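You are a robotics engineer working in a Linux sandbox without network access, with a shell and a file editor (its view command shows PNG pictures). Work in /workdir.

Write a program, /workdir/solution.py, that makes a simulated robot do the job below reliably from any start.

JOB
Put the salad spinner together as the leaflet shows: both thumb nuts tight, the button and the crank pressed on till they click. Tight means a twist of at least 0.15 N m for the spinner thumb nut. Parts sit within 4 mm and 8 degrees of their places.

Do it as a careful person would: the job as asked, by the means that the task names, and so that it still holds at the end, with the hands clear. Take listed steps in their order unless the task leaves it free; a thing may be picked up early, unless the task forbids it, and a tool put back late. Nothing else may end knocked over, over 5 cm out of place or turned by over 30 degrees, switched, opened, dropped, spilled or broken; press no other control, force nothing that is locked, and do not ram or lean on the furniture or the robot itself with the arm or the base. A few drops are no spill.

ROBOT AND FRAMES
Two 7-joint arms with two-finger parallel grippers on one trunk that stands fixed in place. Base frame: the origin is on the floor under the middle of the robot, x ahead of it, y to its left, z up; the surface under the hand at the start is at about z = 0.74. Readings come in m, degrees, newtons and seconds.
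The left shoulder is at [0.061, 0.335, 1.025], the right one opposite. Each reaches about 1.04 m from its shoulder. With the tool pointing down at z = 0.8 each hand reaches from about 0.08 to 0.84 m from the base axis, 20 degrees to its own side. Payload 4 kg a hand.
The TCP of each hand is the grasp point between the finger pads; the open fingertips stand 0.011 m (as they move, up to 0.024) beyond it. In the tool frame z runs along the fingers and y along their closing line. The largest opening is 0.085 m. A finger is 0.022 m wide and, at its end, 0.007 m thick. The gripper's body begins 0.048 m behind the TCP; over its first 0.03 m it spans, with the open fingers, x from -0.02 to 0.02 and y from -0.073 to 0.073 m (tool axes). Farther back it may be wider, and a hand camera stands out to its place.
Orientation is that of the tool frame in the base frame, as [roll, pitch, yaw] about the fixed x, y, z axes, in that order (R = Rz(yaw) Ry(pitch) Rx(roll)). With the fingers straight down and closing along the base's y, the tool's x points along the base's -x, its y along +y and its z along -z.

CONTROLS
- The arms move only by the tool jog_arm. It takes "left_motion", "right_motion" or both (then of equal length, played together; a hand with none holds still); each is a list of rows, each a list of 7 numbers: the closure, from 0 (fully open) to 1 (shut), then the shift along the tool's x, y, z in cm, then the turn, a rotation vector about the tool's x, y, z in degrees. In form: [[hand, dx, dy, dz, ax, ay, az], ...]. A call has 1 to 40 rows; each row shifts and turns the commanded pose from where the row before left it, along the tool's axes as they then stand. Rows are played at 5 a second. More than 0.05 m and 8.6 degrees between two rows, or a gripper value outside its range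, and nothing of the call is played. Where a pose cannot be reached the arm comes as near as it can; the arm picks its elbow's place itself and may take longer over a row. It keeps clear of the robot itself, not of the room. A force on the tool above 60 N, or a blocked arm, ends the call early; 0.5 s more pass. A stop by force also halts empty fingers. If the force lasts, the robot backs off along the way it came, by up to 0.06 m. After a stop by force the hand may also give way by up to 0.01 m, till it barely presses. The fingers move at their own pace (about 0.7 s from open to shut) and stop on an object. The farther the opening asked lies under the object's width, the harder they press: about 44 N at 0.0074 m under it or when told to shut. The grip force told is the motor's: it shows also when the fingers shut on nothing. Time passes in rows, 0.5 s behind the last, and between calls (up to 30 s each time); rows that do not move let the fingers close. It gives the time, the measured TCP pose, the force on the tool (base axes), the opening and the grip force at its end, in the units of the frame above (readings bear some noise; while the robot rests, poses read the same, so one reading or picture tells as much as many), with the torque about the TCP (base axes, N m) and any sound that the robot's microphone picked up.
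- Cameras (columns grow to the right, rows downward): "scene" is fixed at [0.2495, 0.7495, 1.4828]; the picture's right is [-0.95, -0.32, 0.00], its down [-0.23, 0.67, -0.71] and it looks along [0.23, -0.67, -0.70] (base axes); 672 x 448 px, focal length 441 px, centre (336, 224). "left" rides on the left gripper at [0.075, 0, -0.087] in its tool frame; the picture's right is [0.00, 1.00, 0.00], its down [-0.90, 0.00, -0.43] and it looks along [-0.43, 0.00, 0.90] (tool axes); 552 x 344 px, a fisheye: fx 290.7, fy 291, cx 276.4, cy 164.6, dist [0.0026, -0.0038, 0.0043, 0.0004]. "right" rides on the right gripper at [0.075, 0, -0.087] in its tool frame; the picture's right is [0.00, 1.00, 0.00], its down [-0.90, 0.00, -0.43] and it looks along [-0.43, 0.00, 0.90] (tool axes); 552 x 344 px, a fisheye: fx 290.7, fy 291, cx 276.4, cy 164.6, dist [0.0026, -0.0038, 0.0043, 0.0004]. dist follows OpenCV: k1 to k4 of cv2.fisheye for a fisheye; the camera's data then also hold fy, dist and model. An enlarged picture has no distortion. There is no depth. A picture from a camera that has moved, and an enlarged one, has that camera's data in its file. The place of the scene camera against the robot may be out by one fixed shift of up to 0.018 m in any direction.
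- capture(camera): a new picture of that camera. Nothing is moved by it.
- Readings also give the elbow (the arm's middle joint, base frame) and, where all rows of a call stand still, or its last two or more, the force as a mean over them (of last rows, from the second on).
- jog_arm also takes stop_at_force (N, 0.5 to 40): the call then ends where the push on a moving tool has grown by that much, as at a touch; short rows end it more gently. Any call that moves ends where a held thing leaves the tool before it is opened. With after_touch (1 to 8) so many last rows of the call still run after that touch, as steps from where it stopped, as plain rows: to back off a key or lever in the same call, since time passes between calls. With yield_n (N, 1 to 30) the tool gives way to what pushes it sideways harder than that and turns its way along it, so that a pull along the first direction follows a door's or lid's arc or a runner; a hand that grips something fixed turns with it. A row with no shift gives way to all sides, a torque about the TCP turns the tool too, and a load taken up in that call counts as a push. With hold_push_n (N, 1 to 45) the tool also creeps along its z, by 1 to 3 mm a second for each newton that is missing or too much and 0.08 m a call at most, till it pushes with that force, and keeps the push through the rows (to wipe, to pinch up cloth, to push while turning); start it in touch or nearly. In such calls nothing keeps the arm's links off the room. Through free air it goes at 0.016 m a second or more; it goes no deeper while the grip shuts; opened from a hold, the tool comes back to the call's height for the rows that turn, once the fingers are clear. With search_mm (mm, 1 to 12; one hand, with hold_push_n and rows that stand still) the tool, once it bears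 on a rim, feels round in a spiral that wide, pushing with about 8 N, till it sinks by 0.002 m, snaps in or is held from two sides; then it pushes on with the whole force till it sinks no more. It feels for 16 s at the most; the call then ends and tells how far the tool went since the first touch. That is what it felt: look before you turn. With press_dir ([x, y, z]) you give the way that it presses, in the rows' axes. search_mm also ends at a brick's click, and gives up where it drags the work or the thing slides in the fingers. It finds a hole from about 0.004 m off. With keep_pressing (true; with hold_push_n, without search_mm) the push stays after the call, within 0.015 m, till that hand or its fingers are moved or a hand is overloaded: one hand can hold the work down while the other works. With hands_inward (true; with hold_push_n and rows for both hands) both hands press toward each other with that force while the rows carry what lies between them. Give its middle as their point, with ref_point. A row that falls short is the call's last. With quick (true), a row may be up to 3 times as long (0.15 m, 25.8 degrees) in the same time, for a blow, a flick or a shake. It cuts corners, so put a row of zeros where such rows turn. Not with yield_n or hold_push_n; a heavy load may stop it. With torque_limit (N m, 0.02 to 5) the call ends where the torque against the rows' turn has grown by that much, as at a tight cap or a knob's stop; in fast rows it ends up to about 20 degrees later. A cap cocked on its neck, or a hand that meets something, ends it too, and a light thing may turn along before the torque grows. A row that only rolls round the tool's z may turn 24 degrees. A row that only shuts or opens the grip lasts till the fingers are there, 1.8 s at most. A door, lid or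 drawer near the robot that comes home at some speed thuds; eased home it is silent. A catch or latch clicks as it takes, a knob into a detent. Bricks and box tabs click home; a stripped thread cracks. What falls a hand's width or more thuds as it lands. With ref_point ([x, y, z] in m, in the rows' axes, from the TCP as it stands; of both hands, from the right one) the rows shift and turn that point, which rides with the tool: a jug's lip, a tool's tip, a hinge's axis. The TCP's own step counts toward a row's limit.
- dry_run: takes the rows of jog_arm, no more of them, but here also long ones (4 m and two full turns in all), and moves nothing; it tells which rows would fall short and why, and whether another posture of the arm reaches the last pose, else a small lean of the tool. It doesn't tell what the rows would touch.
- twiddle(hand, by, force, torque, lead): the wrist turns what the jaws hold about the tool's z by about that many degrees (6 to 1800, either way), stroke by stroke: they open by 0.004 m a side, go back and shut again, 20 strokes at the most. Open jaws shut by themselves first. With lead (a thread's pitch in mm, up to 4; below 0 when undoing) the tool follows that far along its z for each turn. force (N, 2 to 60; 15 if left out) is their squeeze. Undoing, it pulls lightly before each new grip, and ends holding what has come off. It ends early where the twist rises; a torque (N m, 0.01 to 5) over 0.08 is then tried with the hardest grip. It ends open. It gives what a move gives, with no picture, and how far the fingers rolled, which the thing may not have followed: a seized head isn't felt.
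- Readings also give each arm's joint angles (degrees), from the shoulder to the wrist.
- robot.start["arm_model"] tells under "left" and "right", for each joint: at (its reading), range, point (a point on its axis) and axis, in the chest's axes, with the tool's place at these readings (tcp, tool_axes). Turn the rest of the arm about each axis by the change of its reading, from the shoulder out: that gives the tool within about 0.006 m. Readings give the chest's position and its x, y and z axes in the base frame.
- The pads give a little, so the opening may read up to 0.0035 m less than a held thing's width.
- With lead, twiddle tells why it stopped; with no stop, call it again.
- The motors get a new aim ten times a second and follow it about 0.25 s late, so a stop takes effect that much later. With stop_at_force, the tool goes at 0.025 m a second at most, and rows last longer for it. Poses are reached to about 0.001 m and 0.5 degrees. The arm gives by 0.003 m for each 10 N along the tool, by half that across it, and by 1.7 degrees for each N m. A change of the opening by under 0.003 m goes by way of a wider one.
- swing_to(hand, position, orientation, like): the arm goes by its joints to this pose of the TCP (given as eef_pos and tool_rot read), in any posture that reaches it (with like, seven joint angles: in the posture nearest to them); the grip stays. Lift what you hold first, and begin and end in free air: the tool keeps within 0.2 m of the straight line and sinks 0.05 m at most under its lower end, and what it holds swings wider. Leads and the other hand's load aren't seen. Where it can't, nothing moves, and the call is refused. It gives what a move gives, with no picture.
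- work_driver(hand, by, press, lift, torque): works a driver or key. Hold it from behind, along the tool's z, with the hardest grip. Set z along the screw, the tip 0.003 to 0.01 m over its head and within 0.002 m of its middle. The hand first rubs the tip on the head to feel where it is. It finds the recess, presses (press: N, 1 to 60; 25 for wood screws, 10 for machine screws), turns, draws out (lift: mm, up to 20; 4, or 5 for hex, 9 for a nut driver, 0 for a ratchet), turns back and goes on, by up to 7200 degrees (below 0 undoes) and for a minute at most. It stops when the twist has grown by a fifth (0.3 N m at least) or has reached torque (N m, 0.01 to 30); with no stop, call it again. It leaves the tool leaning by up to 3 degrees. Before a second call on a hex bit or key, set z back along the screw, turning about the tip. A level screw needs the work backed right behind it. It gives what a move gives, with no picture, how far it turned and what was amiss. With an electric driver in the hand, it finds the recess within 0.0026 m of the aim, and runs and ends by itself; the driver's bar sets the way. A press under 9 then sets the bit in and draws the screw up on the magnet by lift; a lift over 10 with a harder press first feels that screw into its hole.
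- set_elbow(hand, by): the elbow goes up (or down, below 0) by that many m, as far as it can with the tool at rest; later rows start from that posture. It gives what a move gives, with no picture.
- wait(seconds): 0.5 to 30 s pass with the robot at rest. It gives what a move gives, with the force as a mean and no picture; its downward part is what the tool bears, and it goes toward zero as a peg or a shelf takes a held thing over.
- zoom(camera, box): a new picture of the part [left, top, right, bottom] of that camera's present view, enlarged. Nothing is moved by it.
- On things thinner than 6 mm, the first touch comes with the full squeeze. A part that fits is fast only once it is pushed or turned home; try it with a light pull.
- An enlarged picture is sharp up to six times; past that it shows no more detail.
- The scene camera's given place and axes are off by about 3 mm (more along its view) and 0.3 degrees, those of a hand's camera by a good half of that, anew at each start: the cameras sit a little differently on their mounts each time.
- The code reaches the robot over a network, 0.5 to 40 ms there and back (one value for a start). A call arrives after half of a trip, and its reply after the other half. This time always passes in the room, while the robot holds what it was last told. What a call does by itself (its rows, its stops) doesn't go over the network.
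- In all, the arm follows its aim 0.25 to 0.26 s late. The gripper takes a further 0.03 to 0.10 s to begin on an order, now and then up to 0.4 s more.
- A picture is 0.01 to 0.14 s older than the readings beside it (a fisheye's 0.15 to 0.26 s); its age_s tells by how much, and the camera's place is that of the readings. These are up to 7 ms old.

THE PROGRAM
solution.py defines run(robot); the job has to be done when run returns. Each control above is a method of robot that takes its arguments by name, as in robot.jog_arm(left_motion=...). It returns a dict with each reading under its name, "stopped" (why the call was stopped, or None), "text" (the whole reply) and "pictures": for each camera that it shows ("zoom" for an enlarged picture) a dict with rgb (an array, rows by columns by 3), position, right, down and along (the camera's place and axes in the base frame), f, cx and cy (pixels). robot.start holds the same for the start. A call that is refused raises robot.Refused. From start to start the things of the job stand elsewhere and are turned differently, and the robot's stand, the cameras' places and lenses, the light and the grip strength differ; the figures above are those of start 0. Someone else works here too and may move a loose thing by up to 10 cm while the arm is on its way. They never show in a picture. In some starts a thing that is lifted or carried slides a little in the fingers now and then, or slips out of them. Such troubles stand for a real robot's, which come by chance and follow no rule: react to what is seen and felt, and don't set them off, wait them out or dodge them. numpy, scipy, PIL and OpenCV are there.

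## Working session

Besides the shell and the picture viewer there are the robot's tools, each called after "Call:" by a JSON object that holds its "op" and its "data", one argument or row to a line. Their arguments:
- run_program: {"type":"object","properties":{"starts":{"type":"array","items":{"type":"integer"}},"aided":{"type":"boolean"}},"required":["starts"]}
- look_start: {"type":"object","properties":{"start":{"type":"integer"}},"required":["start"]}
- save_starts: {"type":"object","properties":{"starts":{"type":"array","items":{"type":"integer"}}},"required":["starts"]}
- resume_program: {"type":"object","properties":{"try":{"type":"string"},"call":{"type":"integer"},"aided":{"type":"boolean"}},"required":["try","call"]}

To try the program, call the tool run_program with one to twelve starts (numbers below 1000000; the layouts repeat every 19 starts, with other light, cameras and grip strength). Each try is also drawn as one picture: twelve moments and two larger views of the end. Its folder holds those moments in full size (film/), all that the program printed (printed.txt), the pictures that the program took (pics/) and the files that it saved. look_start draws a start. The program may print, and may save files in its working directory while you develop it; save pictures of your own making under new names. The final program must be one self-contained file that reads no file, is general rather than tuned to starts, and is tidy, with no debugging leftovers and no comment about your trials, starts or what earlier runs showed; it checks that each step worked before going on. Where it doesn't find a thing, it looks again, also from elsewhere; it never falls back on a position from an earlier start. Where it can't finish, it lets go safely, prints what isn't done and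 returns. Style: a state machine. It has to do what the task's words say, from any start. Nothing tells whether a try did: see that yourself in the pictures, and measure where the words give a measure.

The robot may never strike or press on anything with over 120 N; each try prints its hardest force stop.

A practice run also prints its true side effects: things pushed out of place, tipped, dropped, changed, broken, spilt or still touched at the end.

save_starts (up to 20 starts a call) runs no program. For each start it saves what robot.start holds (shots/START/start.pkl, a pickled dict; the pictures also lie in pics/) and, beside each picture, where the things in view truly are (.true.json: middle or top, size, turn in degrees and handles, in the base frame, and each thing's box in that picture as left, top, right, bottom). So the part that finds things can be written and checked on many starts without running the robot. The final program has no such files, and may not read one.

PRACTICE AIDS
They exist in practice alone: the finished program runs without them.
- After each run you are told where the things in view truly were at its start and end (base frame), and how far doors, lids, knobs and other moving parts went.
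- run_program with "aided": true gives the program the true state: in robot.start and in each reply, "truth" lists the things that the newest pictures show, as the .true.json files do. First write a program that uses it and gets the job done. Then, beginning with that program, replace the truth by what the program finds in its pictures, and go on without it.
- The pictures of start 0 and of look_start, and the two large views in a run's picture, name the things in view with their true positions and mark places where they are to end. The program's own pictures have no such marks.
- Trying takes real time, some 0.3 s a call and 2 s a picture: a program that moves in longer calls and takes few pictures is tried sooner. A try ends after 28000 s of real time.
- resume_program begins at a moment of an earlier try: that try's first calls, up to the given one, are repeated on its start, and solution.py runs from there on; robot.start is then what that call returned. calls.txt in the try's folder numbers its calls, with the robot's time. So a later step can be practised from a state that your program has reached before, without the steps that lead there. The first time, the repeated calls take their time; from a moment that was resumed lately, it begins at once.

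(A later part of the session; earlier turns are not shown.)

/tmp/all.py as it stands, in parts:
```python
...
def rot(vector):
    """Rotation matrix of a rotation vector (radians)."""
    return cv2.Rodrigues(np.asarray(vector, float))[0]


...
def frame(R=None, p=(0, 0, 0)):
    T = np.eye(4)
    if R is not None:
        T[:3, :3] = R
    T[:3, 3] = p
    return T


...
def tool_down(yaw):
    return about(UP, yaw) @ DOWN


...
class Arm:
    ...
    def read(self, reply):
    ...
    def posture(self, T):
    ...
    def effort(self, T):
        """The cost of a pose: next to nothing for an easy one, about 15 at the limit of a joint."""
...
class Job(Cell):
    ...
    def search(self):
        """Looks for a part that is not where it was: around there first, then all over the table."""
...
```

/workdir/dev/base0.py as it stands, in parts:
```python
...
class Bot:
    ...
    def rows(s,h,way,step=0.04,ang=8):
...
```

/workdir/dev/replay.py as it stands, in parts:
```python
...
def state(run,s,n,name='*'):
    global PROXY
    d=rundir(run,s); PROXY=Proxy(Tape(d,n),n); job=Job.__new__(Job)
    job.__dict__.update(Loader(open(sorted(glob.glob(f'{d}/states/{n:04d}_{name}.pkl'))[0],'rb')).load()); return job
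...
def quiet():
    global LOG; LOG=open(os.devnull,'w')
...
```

```bash
cd /workdir/dev; cat > /tmp/w3.py <<'EOF'
exec(open('/workdir/dev/replay.py').read())
import re
quiet()
job=state(20,30,942,'put_down'); arms=dict(l=job.left,r=job.right)
for d in sorted(glob.glob('/workdir/runs/019_*')+glob.glob('/workdir/runs/020_*')):
    st=None; rows=[]
    def flush():
        if rows:
            A=np.array(rows)
            if A[:,0].max()>9 and 'screw' not in st and 'survey' not in st or A[:,5].max()>40 and 'screw' not in st or A[:,6].max()>16 and 'survey' not in st: print(d[-12:].split('/')[-1],st,'eff %.0f end %.0f roll %.0f bend %.0f fold %.0f lean %.0f stray %.0f j7 %.0f'%(A[:,0].max(),A[-1,0],abs(A[:,1]).max(),A[:,2].min(),A[:,3].max(),A[:,5].max(),A[:,6].max(),abs(A[:,4]).max()))
        rows.clear()
    for l in open(d+'/log.txt'):
        if l.startswith('=='): flush(); st=' '.join(l.split()[1:2]+l.split()[-3:-2]+l.split()[-1:])
        m=re.search(r's ([lr]) jog.*?\[([^]]*)\] yaw(\S+) \[([^]]*)\].* j7 (\S+) el \[([^]]*)\]',l)
        if m:
            f=lambda t:np.array(t.split(),float); arm=arms[m[1]]
            T=frame(rot(np.radians(np.r_[f(m[4]),0]))@tool_down(float(m[3])),f(m[2])/1e3); p=arm.posture(T)
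            rows.append((arm.effort(T),p.roll,p.bend,p.fold,float(m[5]),np.hypot(*f(m[4])),np.linalg.norm(f(m[6])-100*(arm.shoulder+p.elbow))))
    flush()
EOF
python3 /tmp/w3.py
```

```text
019_start12 9 screw 557 eff 0 end 0 roll 69 bend 55 fold 115 lean 60 stray 29 j7 77
019_start12 10 screw 702 eff 0 end 0 roll 69 bend 62 fold 115 lean 60 stray 26 j7 80
019_start12 12 find 875 eff 0 end 0 roll 15 bend 71 fold 131 lean 18 stray 25 j7 30
019_start13 7 find 415 eff 0 end 0 roll 15 bend 66 fold 129 lean 18 stray 17 j7 19
019_start13 7 put_down 466 eff 12 end 12 roll 50 bend 34 fold 114 lean 68 stray 11 j7 129
019_start13 7 find 474 eff 13 end 0 roll 50 bend 51 fold 108 lean 68 stray 5 j7 125
019_start13 7 put_down 495 eff 6 end 6 roll 53 bend 52 fold 79 lean 68 stray 9 j7 123
019_start13 7 find 502 eff 7 end 0 roll 52 bend 54 fold 100 lean 68 stray 7 j7 120
019_start13 7 put_down 523 eff 6 end 6 roll 53 bend 48 fold 83 lean 68 stray 13 j7 130
019_start13 7 find 531 eff 7 end 0 roll 52 bend 53 fold 101 lean 68 stray 5 j7 126
019_start13 7 put_down 552 eff 6 end 6 roll 50 bend 59 fold 75 lean 64 stray 8 j7 124
019_start13 7 find 559 eff 5 end 0 roll 49 bend 54 fold 100 lean 64 stray 6 j7 121
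019_start13 9 screw 689 eff 0 end 0 roll 67 bend 63 fold 111 lean 60 stray 25 j7 81
019_start13 10 screw 840 eff 0 end 0 roll 67 bend 67 fold 111 lean 60 stray 20 j7 80
019_start13 12 put_down 1080 eff 1 end 1 roll 58 bend 61 fold 96 lean 62 stray 10 j7 98
019_start13 12 recover 1084 eff 1 end 1 roll 58 bend 83 fold 66 lean 62 stray 10 j7 98
019_start13 12 prepare 1086 eff 1 end 0 roll 56 bend 76 fold 80 lean 62 stray 9 j7 95
019_start13 12 take 1140 eff 0 end 0 roll 37 bend 64 fold 91 lean 46 stray 1 j7 42
019_start13 12 put_down 1151 eff 1 end 1 roll 60 bend 59 fold 90 lean 48 stray 13 j7 103
019_start13 12 find 1160 eff 1 end 0 roll 56 bend 52 fold 107 lean 48 stray 9 j7 100
019_start16 0 put_down 126 eff 29 end 29 roll 31 bend 66 fold 84 lean 68 stray 14 j7 147
019_start16 0 find 135 eff 34 end 0 roll 30 bend 55 fold 124 lean 68 stray 5 j7 145
019_start16 7 find 440 eff 0 end 0 roll 18 bend 72 fold 128 lean 18 stray 21 j7 52
019_start16 9 screw 565 eff 0 end 0 roll 66 bend 63 fold 107 lean 60 stray 25 j7 88
019_start16 9 check 675 eff 0 end 0 roll 16 bend 76 fold 62 lean 18 stray 16 j7 62
019_start16 10 screw 721 eff 0 end 0 roll 66 bend 68 fold 107 lean 60 stray 21 j7 84
019_start16 10 check 860 eff 0 end 0 roll 16 bend 75 fold 62 lean 18 stray 17 j7 61
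019_start16 12 find 927 eff 0 end 0 roll 18 bend 62 fold 129 lean 18 stray 31 j7 34
019_start16 12 take 992 eff 0 end 0 roll 30 bend 57 fold 106 lean 46 stray 3 j7 30
019_start16 12 put_down 1003 eff 1 end 1 roll 63 bend 55 fold 104 lean 48 stray 12 j7 112
019_start16 12 find 1012 eff 1 end 0 roll 57 bend 53 fold 117 lean 48 stray 10 j7 108
019_start18 6 find 368 eff 0 end 0 roll 15 bend 55 fold 125 lean 18 stray 16 j7 55
019_start18 9 screw 685 eff 0 end 0 roll 82 bend 54 fold 120 lean 60 stray 30 j7 81
019_start18 10 screw 832 eff 0 end 0 roll 82 bend 59 fold 119 lean 60 stray 27 j7 76
019_start3 0 put_down 98 eff 13 end 9 roll 37 bend 35 fold 130 lean 64 stray 16 j7 138
019_start3 0 find 106 eff 9 end 0 roll 36 bend 53 fold 119 lean 64 stray 6 j7 136
019_start3 4 put_down 293 eff 1 end 1 roll 18 bend 41 fold 130 lean 44 stray 3 j7 19
019_start3 4 find 299 eff 1 end 0 roll 13 bend 57 fold 122 lean 44 stray 3 j7 37
019_start3 9 screw 553 eff 0 end 0 roll 75 bend 62 fold 100 lean 60 stray 25 j7 88
019_start3 10 screw 707 eff 0 end 0 roll 76 bend 61 fold 101 lean 60 stray 22 j7 74
019_start3 12 take 931 eff 0 end 0 roll 34 bend 66 fold 91 lean 45 stray 2 j7 37
019_start3 12 put_down 942 eff 2 end 2 roll 55 bend 59 fold 85 lean 48 stray 17 j7 108
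019_start3 12 find 950 eff 1 end 0 roll 52 bend 67 fold 83 lean 48 stray 7 j7 104
019_start5 9 screw 615 eff 0 end 0 roll 75 bend 61 fold 109 lean 60 stray 25 j7 89
019_start5 10 screw 759 eff 0 end 0 roll 76 bend 62 fold 110 lean 60 stray 23 j7 82
019_start5 12 take 975 eff 0 end 0 roll 30 bend 65 fold 96 lean 46 stray 3 j7 40
019_start5 12 put_down 986 eff 0 end 0 roll 35 bend 79 fold 74 lean 46 stray 7 j7 38
019_start5 12 recover 988 eff 0 end 0 roll 35 bend 79 fold 74 lean 43 stray 6 j7 2
019_start5 12 prepare 990 eff 0 end 0 roll 33 bend 67 fold 76 lean 43 stray 6 j7 51
019_start5 12 put_down 1016 eff 0 end 0 roll 41 bend 63 fold 88 lean 56 stray 15 j7 76
019_start5 12 recover 1022 eff 1 end 1 roll 41 bend 91 fold 64 lean 56 stray 9 j7 76
019_start5 12 prepare 1024 eff 1 end 0 roll 40 bend 67 fold 75 lean 56 stray 8 j7 74
019_start5 12 put_down 1083 eff 5 end 4 roll 53 bend 72 fold 74 lean 63 stray 7 j7 120
019_start5 12 find 1091 eff 4 end 0 roll 51 bend 51 fold 115 lean 62 stray 7 j7 117
019_start6 0 find 135 eff 0 end 0 roll 0 bend 73 fold 129 lean 0 stray 22 j7 22
019_start6 0 put_down 326 eff 9 end 8 roll 53 bend 26 fold 113 lean 64 stray 14 j7 137
019_start6 0 find 337 eff 7 end 0 roll 50 bend 53 fold 109 lean 64 stray 8 j7 134
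019_start6 9 fit 741 eff 55 end 55 roll 4 bend 118 fold 25 lean 29 stray 1 j7 11
019_start6 9 screw 793 eff 0 end 0 roll 70 bend 63 fold 103 lean 60 stray 26 j7 96
019_start6 9 check 1038 eff 0 end 0 roll 16 bend 73 fold 71 lean 18 stray 16 j7 60
019_start6 10 screw 1099 eff 0 end 0 roll 70 bend 66 fold 104 lean 60 stray 21 j7 101
019_start7 7 find 368 eff 0 end 0 roll 0 bend 72 fold 126 lean 0 stray 17 j7 42
019_start7 7 put_down 435 eff 33 end 33 roll 73 bend 30 fold 131 lean 60 stray 11 j7 136
019_start7 7 find 447 eff 41 end 0 roll 33 bend 52 fold 118 lean 60 stray 5 j7 133
019_start7 9 screw 592 eff 0 end 0 roll 60 bend 62 fold 118 lean 60 stray 25 j7 88
019_start7 10 screw 757 eff 0 end 0 roll 61 bend 68 fold 118 lean 60 stray 20 j7 85
019_start8 7 put_down 387 eff 7 end 7 roll 53 bend 43 fold 100 lean 68 stray 10 j7 123
019_start8 7 find 394 eff 6 end 0 roll 53 bend 54 fold 99 lean 68 stray 8 j7 119
019_start8 7 put_down 415 eff 7 end 7 roll 48 bend 48 fold 82 lean 60 stray 11 j7 124
019_start8 7 find 423 eff 6 end 0 roll 48 bend 53 fold 99 lean 60 stray 5 j7 121
019_start8 7 put_down 445 eff 6 end 6 roll 51 bend 64 fold 66 lean 68 stray 10 j7 123
019_start8 7 find 452 eff 7 end 0 roll 50 bend 51 fold 108 lean 68 stray 8 j7 121
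019_start8 7 put_down 474 eff 4 end 4 roll 48 bend 54 fold 82 lean 64 stray 12 j7 132
019_start8 7 find 482 eff 4 end 0 roll 48 bend 52 fold 108 lean 64 stray 5 j7 128
019_start8 9 screw 599 eff 0 end 0 roll 60 bend 70 fold 98 lean 60 stray 21 j7 76
020_start1 9 screw 522 eff 1 end 0 roll 63 bend 73 fold 90 lean 60 stray 18 j7 85
020_start19 4 find 247 eff 0 end 0 roll 19 bend 72 fold 130 lean 18 stray 22 j7 45
020_start19 6 find 329 eff 0 end 0 roll 12 bend 65 fold 130 lean 18 stray 17 j7 31
020_start19 9 screw 532 eff 0 end 0 roll 69 bend 55 fold 127 lean 60 stray 30 j7 78
020_start19 10 find 647 eff 44 end 0 roll 18 bend 63 fold 132 lean 18 stray 30 j7 72
020_start19 10 screw 688 eff 0 end 0 roll 70 bend 61 fold 127 lean 60 stray 26 j7 82
020_start19 10 check 806 eff 0 end 0 roll 18 bend 74 fold 80 lean 18 stray 16 j7 73
020_start21 9 screw 510 eff 0 end 0 roll 86 bend 55 fold 104 lean 60 stray 30 j7 79
020_start21 10 screw 680 eff 0 end 0 roll 89 bend 53 fold 106 lean 60 stray 28 j7 75
020_start21 12 take 875 eff 0 end 0 roll 11 bend 72 fold 96 lean 41 stray 8 j7 2
020_start21 12 carry 886 eff 2 end 2 roll 21 bend 57 fold 99 lean 41 stray 8 j7 100
020_start23 9 screw 526 eff 0 end 0 roll 80 bend 52 fold 125 lean 60 stray 32 j7 116
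020_start23 9 check 727 eff 0 end 0 roll 0 bend 65 fold 94 lean 0 stray 19 j7 76
020_start23 10 put_down 756 eff 1 end 0 roll 30 bend 32 fold 137 lean 44 stray 5 j7 40
020_start23 10 find 762 eff 0 end 0 roll 5 bend 59 fold 128 lean 44 stray 5 j7 15
020_start23 10 screw 801 eff 0 end 0 roll 82 bend 58 fold 126 lean 60 stray 28 j7 94
020_start28 4 find 242 eff 0 end 0 roll 18 bend 72 fold 129 lean 18 stray 20 j7 36
020_start28 5 find 286 eff 1 end 1 roll 18 bend 72 fold 129 lean 18 stray 24 j7 52
020_start28 9 screw 506 eff 0 end 0 roll 76 bend 57 fold 117 lean 60 stray 28 j7 92
020_start28 9 check 633 eff 0 end 0 roll 17 bend 70 fold 75 lean 18 stray 16 j7 64
020_start28 10 screw 678 eff 0 end 0 roll 78 bend 62 fold 119 lean 60 stray 25 j7 80
020_start28 12 find 839 eff 0 end 0 roll 4 bend 70 fold 132 lean 18 stray 19 j7 29
020_start29 9 screw 545 eff 0 end 0 roll 69 bend 61 fold 104 lean 60 stray 26 j7 82
020_start29 10 screw 703 eff 0 end 0 roll 69 bend 66 fold 103 lean 60 stray 21 j7 80
020_start29 12 take 892 eff 1 end 1 roll 6 bend 69 fold 96 lean 41 stray 1 j7 6
020_start29 12 recover 897 eff 6 end 6 roll 6 bend 100 fold 54 lean 40 stray 1 j7 3
020_start29 12 take 914 eff 1 end 1 roll 6 bend 66 fold 100 lean 41 stray 2 j7 7
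020_start29 12 recover 919 eff 6 end 6 roll 6 bend 100 fold 53 lean 41 stray 0 j7 3
020_start29 12 take 936 eff 2 end 0 roll 6 bend 69 fold 96 lean 41 stray 2 j7 4
020_start29 12 carry 947 eff 4 end 4 roll 22 bend 42 fold 100 lean 41 stray 9 j7 100
020_start30 9 screw 489 eff 0 end 0 roll 76 bend 55 fold 124 lean 60 stray 30 j7 79
020_start30 9 check 603 eff 0 end 0 roll 0 bend 78 fold 81 lean 0 stray 17 j7 50
020_start30 10 screw 651 eff 0 end 0 roll 75 bend 61 fold 123 lean 60 stray 26 j7 88
020_start30 11 find 815 eff 0 end 0 roll 0 bend 72 fold 121 lean 0 stray 21 j7 29
020_start30 12 find 873 eff 0 end 0 roll 6 bend 64 fold 132 lean 18 stray 24 j7 43
020_start30 12 put_down 942 eff 17 end 17 roll 112 bend 14 fold 142 lean 47 stray 26 j7 176
020_start30 12 put_down 952 eff 16 end 16 roll 106 bend 56 fold 142 lean 54 stray 33 j7 176
020_start30 12 put_down 953 eff 17 end 9 roll 106 bend 56 fold 143 lean 62 stray 45 j7 176
020_start30 12 recover 960 eff 9 end 9 roll 104 bend 66 fold 140 lean 62 stray 43 j7 169
020_start30 12 recover 962 eff 9 end 9 roll 104 bend 66 fold 140 lean 62 stray 43 j7 169
020_start30 12 recover 964 eff 9 end 9 roll 104 bend 66 fold 140 lean 62 stray 43 j7 169
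020_start30 12 recover 966 eff 9 end 9 roll 104 bend 66 fold 140 lean 62 stray 43 j7 169
020_start30 12 recover 968 eff 9 end 9 roll 104 bend 66 fold 140 lean 62 stray 43 j7 169
020_start30 12 recover 970 eff 9 end 9 roll 104 bend 66 fold 140 lean 62 stray 43 j7 169
020_start30 12 recover 972 eff 9 end 9 roll 104 bend 66 fold 140 lean 62 stray 43 j7 169
020_start30 12 recover 974 eff 9 end 9 roll 104 bend 66 fold 140 lean 62 stray 43 j7 169
020_start30 12 recover 976 eff 9 end 9 roll 104 bend 66 fold 140 lean 62 stray 43 j7 169
020_start30 12 recover 978 eff 9 end 9 roll 104 bend 66 fold 140 lean 62 stray 43 j7 169
020_start30 12 recover 980 eff 9 end 9 roll 104 bend 66 fold 140 lean 62 stray 43 j7 169
020_start30 12 recover 982 eff 9 end 9 roll 104 bend 66 fold 140 lean 62 stray 43 j7 169
020_start30 12 recover 984 eff 9 end 9 roll 104 bend 66 fold 140 lean 62 stray 43 j7 169
020_start30 12 recover 986 eff 9 end 9 roll 104 bend 66 fold 140 lean 62 stray 43 j7 169
020_start30 12 give_up 988 eff 19 end 18 roll 104 bend 64 fold 143 lean 63 stray 43 j7 177
020_start33 0 take 89 eff 10 end 7 roll 29 bend 18 fold 141 lean 10 stray 4 j7 122
020_start33 6 find 347 eff 0 end 0 roll 6 bend 67 fold 122 lean 8 stray 17 j7 46
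020_start33 9 screw 511 eff 0 end 0 roll 74 bend 58 fold 112 lean 60 stray 27 j7 80
020_start33 10 screw 687 eff 0 end 0 roll 75 bend 63 fold 112 lean 60 stray 24 j7 82
020_start33 10 check 823 eff 0 end 0 roll 16 bend 70 fold 73 lean 18 stray 16 j7 61
020_start34 9 screw 529 eff 0 end 0 roll 73 bend 60 fold 99 lean 60 stray 27 j7 83
020_start34 10 screw 688 eff 0 end 0 roll 73 bend 63 fold 99 lean 60 stray 23 j7 83
020_start34 12 put_down 983 eff 10 end 10 roll 51 bend 34 fold 119 lean 37 stray 14 j7 126
020_start34 12 recover 988 eff 11 end 9 roll 38 bend 64 fold 92 lean 37 stray 3 j7 127
020_start34 12 put_down 1028 eff 2 end 2 roll 44 bend 66 fold 86 lean 63 stray 15 j7 102
020_start34 12 find 1036 eff 3 end 0 roll 43 bend 53 fold 112 lean 62 stray 9 j7 100
020_start36 8 find 406 eff 0 end 0 roll 1 bend 60 fold 130 lean 18 stray 18 j7 33
020_start36 9 screw 498 eff 0 end 0 roll 81 bend 56 fold 113 lean 61 stray 29 j7 80
020_start36 10 screw 639 eff 0 end 0 roll 82 bend 59 fold 113 lean 61 stray 26 j7 78
```

```bash
cd /workdir/dev; ls; wc -l p*.py; cat p4_arm.py
```

```text
Cl.pk
Cr.pk
__pycache__
ba.py
base0.py
build.sh
ed.py
flt.py
h.py
lib.py
m1.py
m2.py
mock.py
old
old_shapes.py
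p1_geo.py
p2_shapes.py
p3_vision.py
p4_arm.py
p5_plan.py
p6_job.py
py
quals.py
replay.py
seg
sg
t1.py
t2.py
t3.py
t4.py
t5.py
t6.py
t7.py
t8.py
t9.py
times.py
x1.py
x2.py
x3.py
x4.py
x5.py
x6.py
x7.py
x8.py
   187 p1_geo.py
   171 p2_shapes.py
   618 p3_vision.py
   216 p4_arm.py
   304 p5_plan.py
   662 p6_job.py
  2158 total


# ---------------------------------------------------------------- the arms

class Trouble(Exception):
    """A step did not work out; the text says how."""


class OutOfReach(Trouble):
    """A move fell short, though nothing was in its way."""


def lean_and_yaw(R):
    lean = rotvec(swing(-UP, R[:, 2]))
    return lean, heading(-(rot(-lean) @ R)[:, 0])


def backed(T, by):
    """A pose of the hand drawn back along its fingers."""
    return shifted(T, -by * T[:3, 2])


def between(A, B, share):
    turn = rotvec(A[:3, :3].T @ B[:3, :3])
    return frame(A[:3, :3] @ rot(turn * share), A[:3, 3] + (B[:3, 3] - A[:3, 3]) * share)


def straight(A, B, step):
    """Poses from A to B, close enough to be the rows of a move."""
    turn = np.degrees(np.linalg.norm(rotvec(A[:3, :3].T @ B[:3, :3])))
    count = int(np.ceil(max(np.linalg.norm(B[:3, 3] - A[:3, 3]) / step, turn / 8.2, 1e-6)))
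    return [between(A, B, k / count) for k in range(1, count + 1)]


class Posture(NamedTuple):
    """How an arm holds its tool somewhere, with the elbow at its highest.

    wrist, elbow: their places from the shoulder. The rest are the joints' angles from the shoulder out, save
    that the third is 0, and that the last one is given as a winding from 0 to 360.
    """
    wrist: np.ndarray
    elbow: np.ndarray
    bearing: float
    pitch: float
    fold: float
    roll: float
    bend: float
    winding: float


class Arm:
    """An arm with its hand and camera. T is the tool's pose as read, aim the pose that it is told to keep."""
    OPEN = 0.085

    def __init__(self, robot, side):
        self.robot, self.side = robot, side
        model = robot.start['arm_model'][side]
        points, axes = np.array(model['point']), np.array(model['axis'])
        self.shoulder = points[1] @ np.array(robot.start['chest axes']) + robot.start['chest position']
        self.outward = np.sign(self.shoulder[1])
        self.upper, self.fore = np.linalg.norm(points[3] - points[1]), np.linalg.norm(points[5] - points[3])
        self.wrist = np.linalg.norm(model['tcp'] - points[5])
        self.senses = np.sign([axes[0, 2], 1, 1, 1, axes[4] @ (points[5] - points[3]), 1, axes[6] @ model['tool_axes'][2]])
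        self.snaps = 0
        self.read(robot.start)
        self.aim, self.closure, self.at_rest = self.T, 0.0, True
        self.lens = robot.start['pictures'][side]
        self.mount, self.correction = inv(self.T) @ told_place(self.lens), np.eye(4)

    def read(self, reply):
        key = self.side + '_'
        R = Rotation.from_euler('xyz', reply[key + 'tool_rot'], degrees=True).as_matrix()
        self.T, self.gap = frame(R, reply[key + 'eef_pos']), reply[key + 'finger_gap']
        self.joints, self.elbow = self.senses * reply[key + 'joint angles'], reply[key + 'elbow'] - self.shoulder
        self.torque, self.stopped = reply[key + 'moment'][2], reply.get('stopped')
        self.snaps += 'snap' in reply['text']
        return reply

    @property
    def pads(self):
        """The point between the pads, a little behind the fingertips."""
        return backed(self.T, 0.006 - reach_of_tips(self.gap))[:3, 3]

    def posture(self, T):
        z = T[:3, 2]
        wrist = T[:3, 3] - self.wrist * z - self.shoulder
        d, hinge = np.linalg.norm(wrist), unit(np.cross(UP, wrist))
        along = (self.upper ** 2 - self.fore ** 2 + d * d) / (2 * d)
        elbow = (along * wrist + np.sqrt(max(self.upper ** 2 - along ** 2, 0)) * np.cross(wrist, hinge)) / d
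        fore = unit(wrist - elbow)
        knuckle = unit(np.cross(fore, z))
        return Posture(wrist, elbow, heading(wrist), turn_between(UP, elbow, hinge), angle(elbow, fore),
                       turn_between(hinge, knuckle, fore), angle(fore, z), turn_between(T[:3, 1], knuckle, z) % 360)

    def elbow_room(self, posture):
        """How far the elbow may stand out to the side of the shoulder, where a wall may be."""
        return max(0.09, posture.wrist[1] * self.outward)

    def effort(self, T):
        """The cost of a pose: next to nothing for an easy one, about 15 at the limit of a joint."""
        p = self.posture(T)
        d, unwound = np.linalg.norm(p.wrist), (180 - p.winding) * self.outward
        strain = max(0, (0.31 - d) / 0.052, (d - self.upper - self.fore + 0.09) / 0.075, (p.bend - 90) / 22,
                     (35 - p.bend) / 22, (unwound - 80) / 55, (-unwound - 95) / 60, (abs(p.roll) - 80) / 40,
                     (p.elbow[1] * self.outward - self.elbow_room(p) + 0.03) / 0.04)
        return 5 * strain ** 2 + 10 * strain ** 6 + 0.003 * abs(p.winding - 180)

    def way_to(self, B):
        """A straight way to a pose that turns the hand the way round that its last joint allows."""
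        A = self.aim
        (lean_a, yaw_a), (lean_b, yaw_b) = lean_and_yaw(A[:3, :3]), lean_and_yaw(B[:3, :3])
        start, end = self.posture(A), self.posture(B)
        likely = end.winding - (180 - self.joints[6]) + wrap(end.bearing - start.bearing)
        turn = likely + wrap(yaw_b - yaw_a - likely)
        d = B[:3, 3] - A[:3, 3]
        sweep = np.hypot(turn, np.degrees(np.linalg.norm(lean_b - lean_a)))
        count = int(np.ceil(max(np.linalg.norm(d) / 0.038, sweep / 7.5, 1e-6)))
        return [frame(rot(lean_a + (lean_b - lean_a) * s) @ tool_down(yaw_a + turn * s), A[:3, 3] + d * s)
                for s in np.arange(count + 1) / count]

    def play(self, poses, **options):
        """Moves through the poses. Tells whether the move was stopped on the way."""
        for first in range(0, len(poses), 40):
            rows, last = [], self.aim
            for T in poses[first:first + 40]:
                step = inv(last) @ T
                rows.append([self.closure, *map(float, np.r_[step[:3, 3] * 100, np.degrees(rotvec(step[:3, :3]))])])
                last = T
            reply = self.read(self.robot.jog_arm(**{self.side + '_motion': rows}, **options))
            self.at_rest = False
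            if self.stopped or 'out of reach' in reply['text'] or np.abs(self.T - last)[:3, 3].max() > 0.01:
                self.aim = self.T
                return True
            self.aim = last
        return False

    def follow(self, poses, **options):
        """Moves through free air, and takes up half of what the arm is off at the end."""
        if self.play(poses, **options):
            if self.stopped:
                raise Trouble(f'the {self.side} arm was stopped on its way')
            raise OutOfReach(f'the {self.side} arm could not reach far enough')
        self.aim = between(self.aim, self.T, 0.5)

    def cross(self, poses):
        """Makes a long move through free air, in stretches, since the elbow tends to wander on it."""
        for stretch in np.array_split(poses, len(poses) // 7 + 1) if poses else []:
            self.follow(stretch)
            self.mend_posture()

    def mend_posture(self):
        """Brings the elbow back up where it has strayed; high above the table, unwinds the shoulder as well."""
        p = self.posture(self.aim)
        easy = np.array([p.bearing, p.pitch, 0, p.fold, p.roll, p.bend, 180 - p.winding])
        stray = self.elbow - p.elbow
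        wide = self.elbow[1] * self.outward > self.elbow_room(p) - 0.02 and stray[1] * self.outward > 0.03
        if self.aim[2, 3] > 1.0 and np.abs(self.joints - easy)[:3].max() > 40 and abs(easy[6]) < 165:
            orientation = Rotation.from_matrix(self.aim[:3, :3]).as_euler('xyz', degrees=True)
            self.rearrange(self.robot.swing_to, position=self.aim[:3, 3].tolist(), orientation=orientation.tolist(),
                           like=(self.senses * easy).tolist())
        elif wide or np.linalg.norm(stray) > 0.11:
            # Raised all the way, an elbow that belongs right above the shoulder would wind the first joint up.
            self.rearrange(self.robot.set_elbow, by=0.3 if p.pitch > 10 else float(max(-0.7 * stray[2], 0.002)))

    def rearrange(self, control, **arguments):
        """Changes the posture by a control that leaves the tool in its place; where that is refused, it stays."""
        with contextlib.suppress(self.robot.Refused):
            self.read(control(hand=self.side, **arguments))
            self.at_rest = False
        if np.abs(self.T - self.aim)[:3, 3].max() > 0.01:
            self.aim = self.T
            raise Trouble(f'the {self.side} arm was stopped as it changed its posture')

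    def move(self, T, step=0.03, **options):
        self.follow(straight(self.aim, T, step), **options)

    def feel(self, T, force=5.0, step=MM):
        """Moves slowly toward a pose. Tells whether it met something."""
        met = self.play(straight(self.aim, T, step), stop_at_force=force)
        self.aim = between(self.aim, self.T, 0.5)
        return met

    def rolls(self, degrees, per_row, lead=0.0):
        """Poses that roll the hand about its fingers, going `lead` ahead for each turn."""
        count = int(np.ceil(abs(degrees) / per_row))
        return [self.aim @ frame(about(UP, a), UP * lead * a / 360) for a in np.linspace(0, degrees, count + 1)[1:]]

    def open_with_next_move(self, gap):
        self.closure = float(np.clip(1 - gap / self.OPEN, 0, 1))

    def set_gap(self, gap):
        self.open_with_next_move(gap)
        self.play([self.aim])

    def rest(self):
        if not self.at_rest:
            self.read(self.robot.wait(seconds=0.5))
            self.at_rest = True

    def camera(self, T):
        return Camera(self.lens, T @ self.mount @ self.correction)

    def look(self, P=None, size=0.0):
        """A view of the hand's camera: the whole of it, or enlarged to show `size` around the point P."""
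        self.rest()
        if P is None:
            picture = self.robot.capture(camera=self.side)['pictures'][self.side]
        else:
            camera = self.camera(self.T)
            extent = np.array([camera.width, camera.height])
            half = int(np.clip(size / 2 * camera.scale(P), 46, camera.height // 2 - 1))
            u, v = (int(x) for x in np.clip(camera.project(P), half, extent - half))
            picture = self.robot.zoom(camera=self.side, box=[u - half, v - half, u + half, v + half])['pictures']['zoom']
        view = View(picture, self.correction)
        view.cover(finger_blocks(self.gap), self.T)
        return view
```

```bash
cd /workdir/dev; cat p5_plan.py
```

```text
# ---------------------------------------------------------------- the things on the table

class Thing:
    """Something on the table: its shape, its pose (None till it is found) and the attitudes of failed grasps."""

    def __init__(self, shape, T=None):
        self.shape, self.T = shape, T
        self.measured, self.failed = False, []

    @property
    def centre(self):
        return self.shape.centre(self.T)

    def stands_for(self, shape, P):
        """Whether what looks like a shape at some point is this very thing."""
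        alike = (self.shape.colour, self.shape.small) == (shape.colour, shape.small)
        return alike and self.T is not None and span(P, self.centre) < (0.013 if shape.small else 0.05)


def penalty(distance, margin):
    """The cost of coming near something: 0 outside the margin, 18 at a touch."""
    closeness = max(1 - np.min(distance / margin, initial=1.0), 0)
    return 3 * closeness ** 2 + 60 * max(closeness - 0.75, 0)


class Obstacles:
    """What the hand has to keep clear of: some things, a wall that may stand at y = right, and the leaflet, which
    may rise from x = far and leans back."""
    LEAFLET_SLOPE, LEAFLET_HEIGHT = 0.55, 0.265

    def __init__(self, things, right=-9.0, far=9.0):
        self.things, self.right, self.far = [thing for thing in things if thing.T is not None], right, far
        corners = [apply(thing.T, thing.shape.corners) for thing in self.things]
        self.boxes = [(P.min(0) - 0.025, P.max(0) + 0.025) for P in corners]
        self.columns = [(thing.centre[:2], np.hypot(*(P - thing.centre).T[:2]).max(), P[:, 2].max())
                        for thing, P in zip(self.things, corners)]

    def ground(self, P):
        """The height of the table, or of the leaflet, under some points."""
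        return TABLE + np.clip((P[:, 0] - self.far) / self.LEAFLET_SLOPE, 0, self.LEAFLET_HEIGHT)

    def crowding(self, P, margin):
        """The cost for some points of the hand to be where they are."""
        cost = penalty(P[:, 2] - self.ground(P), margin) + 300 * max(self.right - P[:, 1].min(), 0)
        low, high = P.min(0), P.max(0)
        for thing, (a, b) in zip(self.things, self.boxes):
            if (low < b).all() and (a < high).all():
                near = ((a < P) & (P < b)).all(1)
                Q = apply(inv(thing.T), P[near])
                cost += sum(penalty(solid.distance(Q), margin[near]) for solid in thing.shape.solids if len(Q))
        return cost

    def cost(self, hand, width, gap, budget):
        """The cost for the hand to be somewhere and to work its fingers between two openings.

        A cost over the budget is worked out only roughly, from a few points of the hand.
        """
        skin, margin = hand_skin(width, gap)
        rough = self.crowding(apply(hand, skin[::11]), margin[::11])
        return rough if rough >= budget else self.crowding(apply(hand, skin), margin)

    def lift(self, P):
        """How far some points have to be raised to pass over everything."""
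        needed = (np.maximum(self.ground(P), TABLE + 0.026) - P[:, 2]).max()
        for middle, radius, top in self.columns:
            over = np.linalg.norm(P[:, :2] - middle, axis=1) < radius + 0.025
            needed = max(needed, top - P[over, 2].min(initial=9.0))
        return needed + 0.016

    def hidden(self, P, eyes, radius):
        """For each eye, how much the things block its sight of a ball (0: not at all)."""
        lines = P + unit(eyes - P)[:, None] * np.arange(radius + 0.004, 0.16, 0.003)[:, None]
        blocked = np.zeros(len(eyes))
        for thing in self.things:
            if 0.03 < thing.shape.size < 0.3 and span(thing.centre, P) < 0.2:
                Q = apply(inv(thing.T), lines.reshape(-1, 3))
                nearest = np.min([solid.distance(Q).reshape(len(eyes), -1).min(1) for solid in thing.shape.solids], 0)
                blocked += np.clip(1 - nearest / radius, 0, 1)
        return blocked


# ---------------------------------------------------------------- planning

HOPELESS = 22.0


def looking_pose(x, y, z, lean=0, yaw=180):
    """The hand pointing down and, by `lean`, toward its camera's side."""
    return frame(about(UP, yaw) @ about([0, 1, 0], lean) @ DOWN, [x, y, z])


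def aimed(arm, T, P, pixel):
    """T shifted sideways so that the point P shows at a pixel of the hand's camera."""
    return shifted(T, P - arm.camera(T).on_level(pixel, P[2]))


def vantage_pair(arm, P, size, obstacles, z):
    """Two easy poses at the height z from which the hand's camera sees a thing from different sides."""
    poses = []
    for lean in (0, 18):
        T = looking_pose(0, 0, z, lean)
        camera = arm.camera(T)
        half = min(max(size / 2 * camera.f[0] / (camera.eye[2] - P[2]), 46), 120)
        poses += [aimed(arm, T, P, (camera.c[0] + u, v)) for u in (-150, -75, 0, 75, 150) for v in (60, 120, 175)
                  if half <= v <= max(250 - half, 120)]
    eyes = np.array([arm.camera(T).eye for T in poses])
    costs = 12 * obstacles.hidden(P, eyes, min(size / 2, 0.02))
    for k, T in enumerate(poses):
        costs[k] += (4 * arm.effort(T) + 0.3 * abs(angle(eyes[k] - P, UP) - 20) + 0.1 * angle(T[:3, 2], -UP)
                     + 900 * max(0, obstacles.right + 0.105 - T[1, 3]) + 60 * max(0, arm.outward * (P[1] - T[1, 3]) - 0.1))
    pairs = itertools.permutations(range(len(poses)), 2)
    a, b = min(pairs, key=lambda pair: costs[pair[0]] + costs[pair[1]] + 15 * span(poses[pair[0]][:, 3], arm.T[:, 3])
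               + abs(angle(eyes[pair[0]] - P, eyes[pair[1]] - P) - 33))
    return poses[a], poses[b]


class Grasp(NamedTuple):
    """How a part is held: the tool's pose in the part's frame, and the openings (m) to hold it and to reach for it."""
    hand: np.ndarray
    handle: Handle
    width: float
    gap: float

    @property
    def release(self):
        return self.width + 0.008

    def centred(self, held):
        """The part's pose in the tool's frame, as the closing fingers leave it."""
        pivot = apply(held, np.r_[self.handle.at, (self.handle.low + self.handle.high) / 2] * MM)
        if self.handle.flat:
            turn = swing(held[:3, 1], [0, np.sign(held[1, 1]), 0])
        else:
            turn = swing(held[:3, 2], unit(held[:3, 2] * [1, 0, 1]))
        return moved(held, pivot, np.r_[0, -pivot[1], 0, rotvec(turn)])


def around(handle, turn):
    """A frame on a handle's axis, turned about it."""
    return frame(about(UP, turn), np.r_[handle.at, 0] * MM)


@functools.lru_cache(None)
def holds(handle, lean):
    """Ways to lay the pads on a handle, closing along its y, with the fingers leaning against it: (cost, tool pose)."""
    middle, reach = (handle.low + handle.high) / 2, reach_of_tips(handle.width * MM)
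    axis = np.outer(np.arange(handle.low + 0.25, handle.high, 0.5), UP) * MM
    R, found = about([0, 1, 0], lean) @ DOWN, []
    for aside, deeper in itertools.product((0, -4, 4, -7, 7), (0, -2, 2, -4, 4, 6)):
        hand = frame(R, UP * middle * MM + R @ [aside * MM, 0, (middle - handle.tips + deeper) * MM - reach])
        x, _, z = apply(inv(hand), axis).T
        depths = (reach - z)[(np.abs(x) < 0.0105) & (z < reach)] / MM
        length = 0.5 * len(depths)
        share = length / (handle.high - handle.tips)
        if length > 4.5 and share > 0.4:
            found.append((0.12 * abs(aside) + 0.2 * abs(deeper) + 3 * max(0, 1 - share, 1 - depths.max() / 2), hand))
    return found


def ways_to_hold(arm, thing, obstacles, leans, steepest):
    """The ways for an arm to reach for a thing: (cost, handle, lean, turn about the handle)."""
    for rank, handle in enumerate(thing.shape.handles):
        for turn, lean in itertools.product(range(0, 360, 180 if handle.flat else 10), leans):
            if holds(handle, lean):
                hand = thing.T @ around(handle, turn) @ holds(handle, lean)[0][1]
                slant = angle(hand[:3, 2], -UP)
                if slant <= steepest and obstacles.crowding(apply(hand, WRIST_SKIN), WRIST_MARGIN) < 60:
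                    tried = sum(np.linalg.norm(rotvec(hand[:3, :3].T @ R)) < 0.5 for R in thing.failed)
                    yield rank + 0.012 * slant + 3 * tried + arm.effort(hand), handle, lean, turn


@functools.lru_cache(None)
def own_crowding(shape, handle, lean, k, turn, gap):
    """The cost of the rest of a part being near the fingers as they close on its handle by the hold number k."""
    hand, width = around(handle, turn) @ holds(handle, lean)[k][1], handle.width * MM
    inside = np.array([np.r_[handle.at, (handle.low + handle.high) / 2] * MM])
    shut, opened = (apply(hand, hand_skin(opening, opening)[0]) for opening in (width, gap))
    return sum(penalty(solid.distance(opened if solid.distance(inside)[0] < 0 else np.vstack([shut, opened])), 2 * MM)
               for solid in shape.solids)


def cost_of_taking(thing, handle, lean, k, turn, obstacles, budget):
    """The cost of closing the fingers on a thing by some hold, and the grasp with the best opening for it."""
    hand, width, found = around(handle, turn) @ holds(handle, lean)[k][1], handle.width * MM, []
    for gap, cost in ((width + 0.014, 0.0), (width + 0.008, 0.8)):
        cost += own_crowding(thing.shape, handle, lean, k, 0 if thing.shape.round else turn, gap)
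        if cost < budget:
            cost += obstacles.cost(thing.T @ hand, width, gap, budget - cost)
        found.append((cost, Grasp(hand, handle, width, gap)))
        budget = min(budget, cost)
    return min(found, key=lambda pair: pair[0])


def cheapest(options, further_cost):
    """Of (cost, option) pairs, the one with the least total; further_cost(option, budget) gives (cost, result)."""
    least, best = HOPELESS, None
    for cost, option in sorted(options, key=lambda pair: pair[0]):
        if cost >= least:
            break
        more, result = further_cost(option, least - cost)
        if cost + more < least:
            least, best = cost + more, result
    return least, best


def plan_seating(arm, shape, hand, width, seat, obstacles):
    """The cost of setting a held part into its seat, and its pose there: a round part may have any turn."""
    poses = [seat @ frame(about(UP, turn)) for turn in (range(0, 360, 10) if shape.round else [0])]
    return cheapest([(arm.effort(T @ hand), T) for T in poses],
                    lambda T, budget: (obstacles.cost(T @ hand, width, width + 0.008, budget), T))


def plan_fitting(arm, thing, seat, obstacles):
    """A grasp with which a thing can be taken from where it is and set into its seat; None where there is none."""
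    options, seatings = [], {}
    for cost, handle, lean, turn in ways_to_hold(arm, thing, obstacles, range(-30, 31, 10), 50):
        if handle is thing.shape.handles[0]:
            options += [(cost + 0.05 * abs(lean) + more, (handle, lean, k, turn))
                        for k, (more, _) in enumerate(holds(handle, lean))]

    def further_cost(option, budget):
        key = option[:3] if thing.shape.round else option
        cost, grasp = cost_of_taking(thing, *option, obstacles, budget - seatings.get(key, 0))
        if cost < budget and key not in seatings:
            seatings[key] = plan_seating(arm, thing.shape, grasp.hand, grasp.width, seat, obstacles)[0]
        return cost + seatings.get(key, 0), grasp

    return cheapest(options, further_cost)[1]


def resting_attitudes(thing, closing):
    """How a thing may be put down so that it is easier to take next time: (cost, rotation) pairs.

    The last of them leaves it as it lies, and only brings it to a better spot.
    """
    if thing.shape is CRANK:
        better, halfway = [(0, CRANK_AT_REST)], [about([1, 0, 0], a) for a in (-90, 90)]
    elif not thing.shape.small:
        better, halfway = [(0, np.eye(3))], []
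    else:
        tilts = [(0, 0), (2.5, 12)] + [(7, 24)] * (thing.shape is not PLUNGER)
        better = [(cost, about(closing, a * s)) for cost, a in tilts for s in (-1, 1)]
        halfway = [about(closing, a) for a in (-95, 95)]
    return better + [(8, R) for R in halfway if tilt(thing.T) > 108] + [(10, thing.T[:3, :3])]


def plan_turning(arm, thing, obstacles):
    """A grasp with which a thing can be put down in a better attitude, and that attitude; None where there is none."""
    options = []
    for cost, handle, lean, turn in ways_to_hold(arm, thing, obstacles, range(-180, 180, 8), 68):
        A = around(handle, turn)
        if abs((thing.T @ A)[2, 1]) < 0.3:
            for extra, R in resting_attitudes(thing, A[:3, 1]):
                slant = angle(R @ A[:3, :3] @ holds(handle, lean)[0][1][:3, 2], -UP)
                options += [(cost + extra + more + 0.012 * slant, (handle, lean, k, turn, R))
                            for k, (more, _) in enumerate(holds(handle, lean)) if slant <= 68]

    def further_cost(option, budget):
        *hold, R = option
        cost, grasp = cost_of_taking(thing, *hold, obstacles, budget)
        if cost < budget:
            down = frame(R, [0.4, 0, TABLE - thing.shape.lowest(frame(R))])
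            cost += Obstacles([]).cost(down @ grasp.hand, grasp.width, grasp.release, budget - cost)
        return cost, (grasp, R)

    return cheapest(options, further_cost)[1]


def cost_of_righting(arm, shape, T, obstacles):
    """How hard it will be to reach for a lying part from its head's side; 0 for one that stands."""
    if tilt(T) < 40:
        return 0.0
    z = -unit(unit(T[:3, 2] * [1, 1, 0]) + 0.8 * UP)
    y = unit(np.cross(UP, z))
    hands = [backed(frame(np.c_[np.cross(s * y, z), s * y, z], shape.centre(T)), 0.04) for s in (-1, 1)]
    return min(12, *(arm.effort(hand) + obstacles.cost(hand, 0.02, 0.02, 0) for hand in hands))


def plan_putting_down(arm, shape, hand, width, R, spots, obstacles, natural_yaw):
    """A pose for a held part with the attitude R (and any yaw) at one of some (cost, point) spots."""
    margin = np.full(len(shape.corners), 0.02)
    standing = Obstacles([thing for thing in obstacles.things if thing.shape is not BOARD])
    options = []
    for yaw in range(0, 360, 20):
        turned = about(UP, yaw) @ R
        offset = np.r_[(turned @ shape.middle)[:2], shape.lowest(frame(turned))]
        awkward = 0 if shape.round else 0.03 * max(0, abs(wrap(yaw - natural_yaw)) - 30)
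        for cost, P in spots:
            T = frame(turned, P - offset)
            options.append((cost + awkward + 0.004 * abs(wrap(heading((T @ hand)[:, 0]) - heading(arm.T[:, 0]))), T))

    def further_cost(T, budget):
        cost = arm.effort(T @ hand)
        if cost < budget:
            cost += standing.crowding(np.maximum(apply(T, shape.corners), [-9, -9, TABLE + 0.021]), margin)
        if cost < budget:
            cost += cost_of_righting(arm, shape, T, obstacles)
        if cost < budget:
            cost += obstacles.cost(T @ hand, width, width + 0.008, budget - cost)
        return cost, T

    return cheapest(options, further_cost)[1]
```

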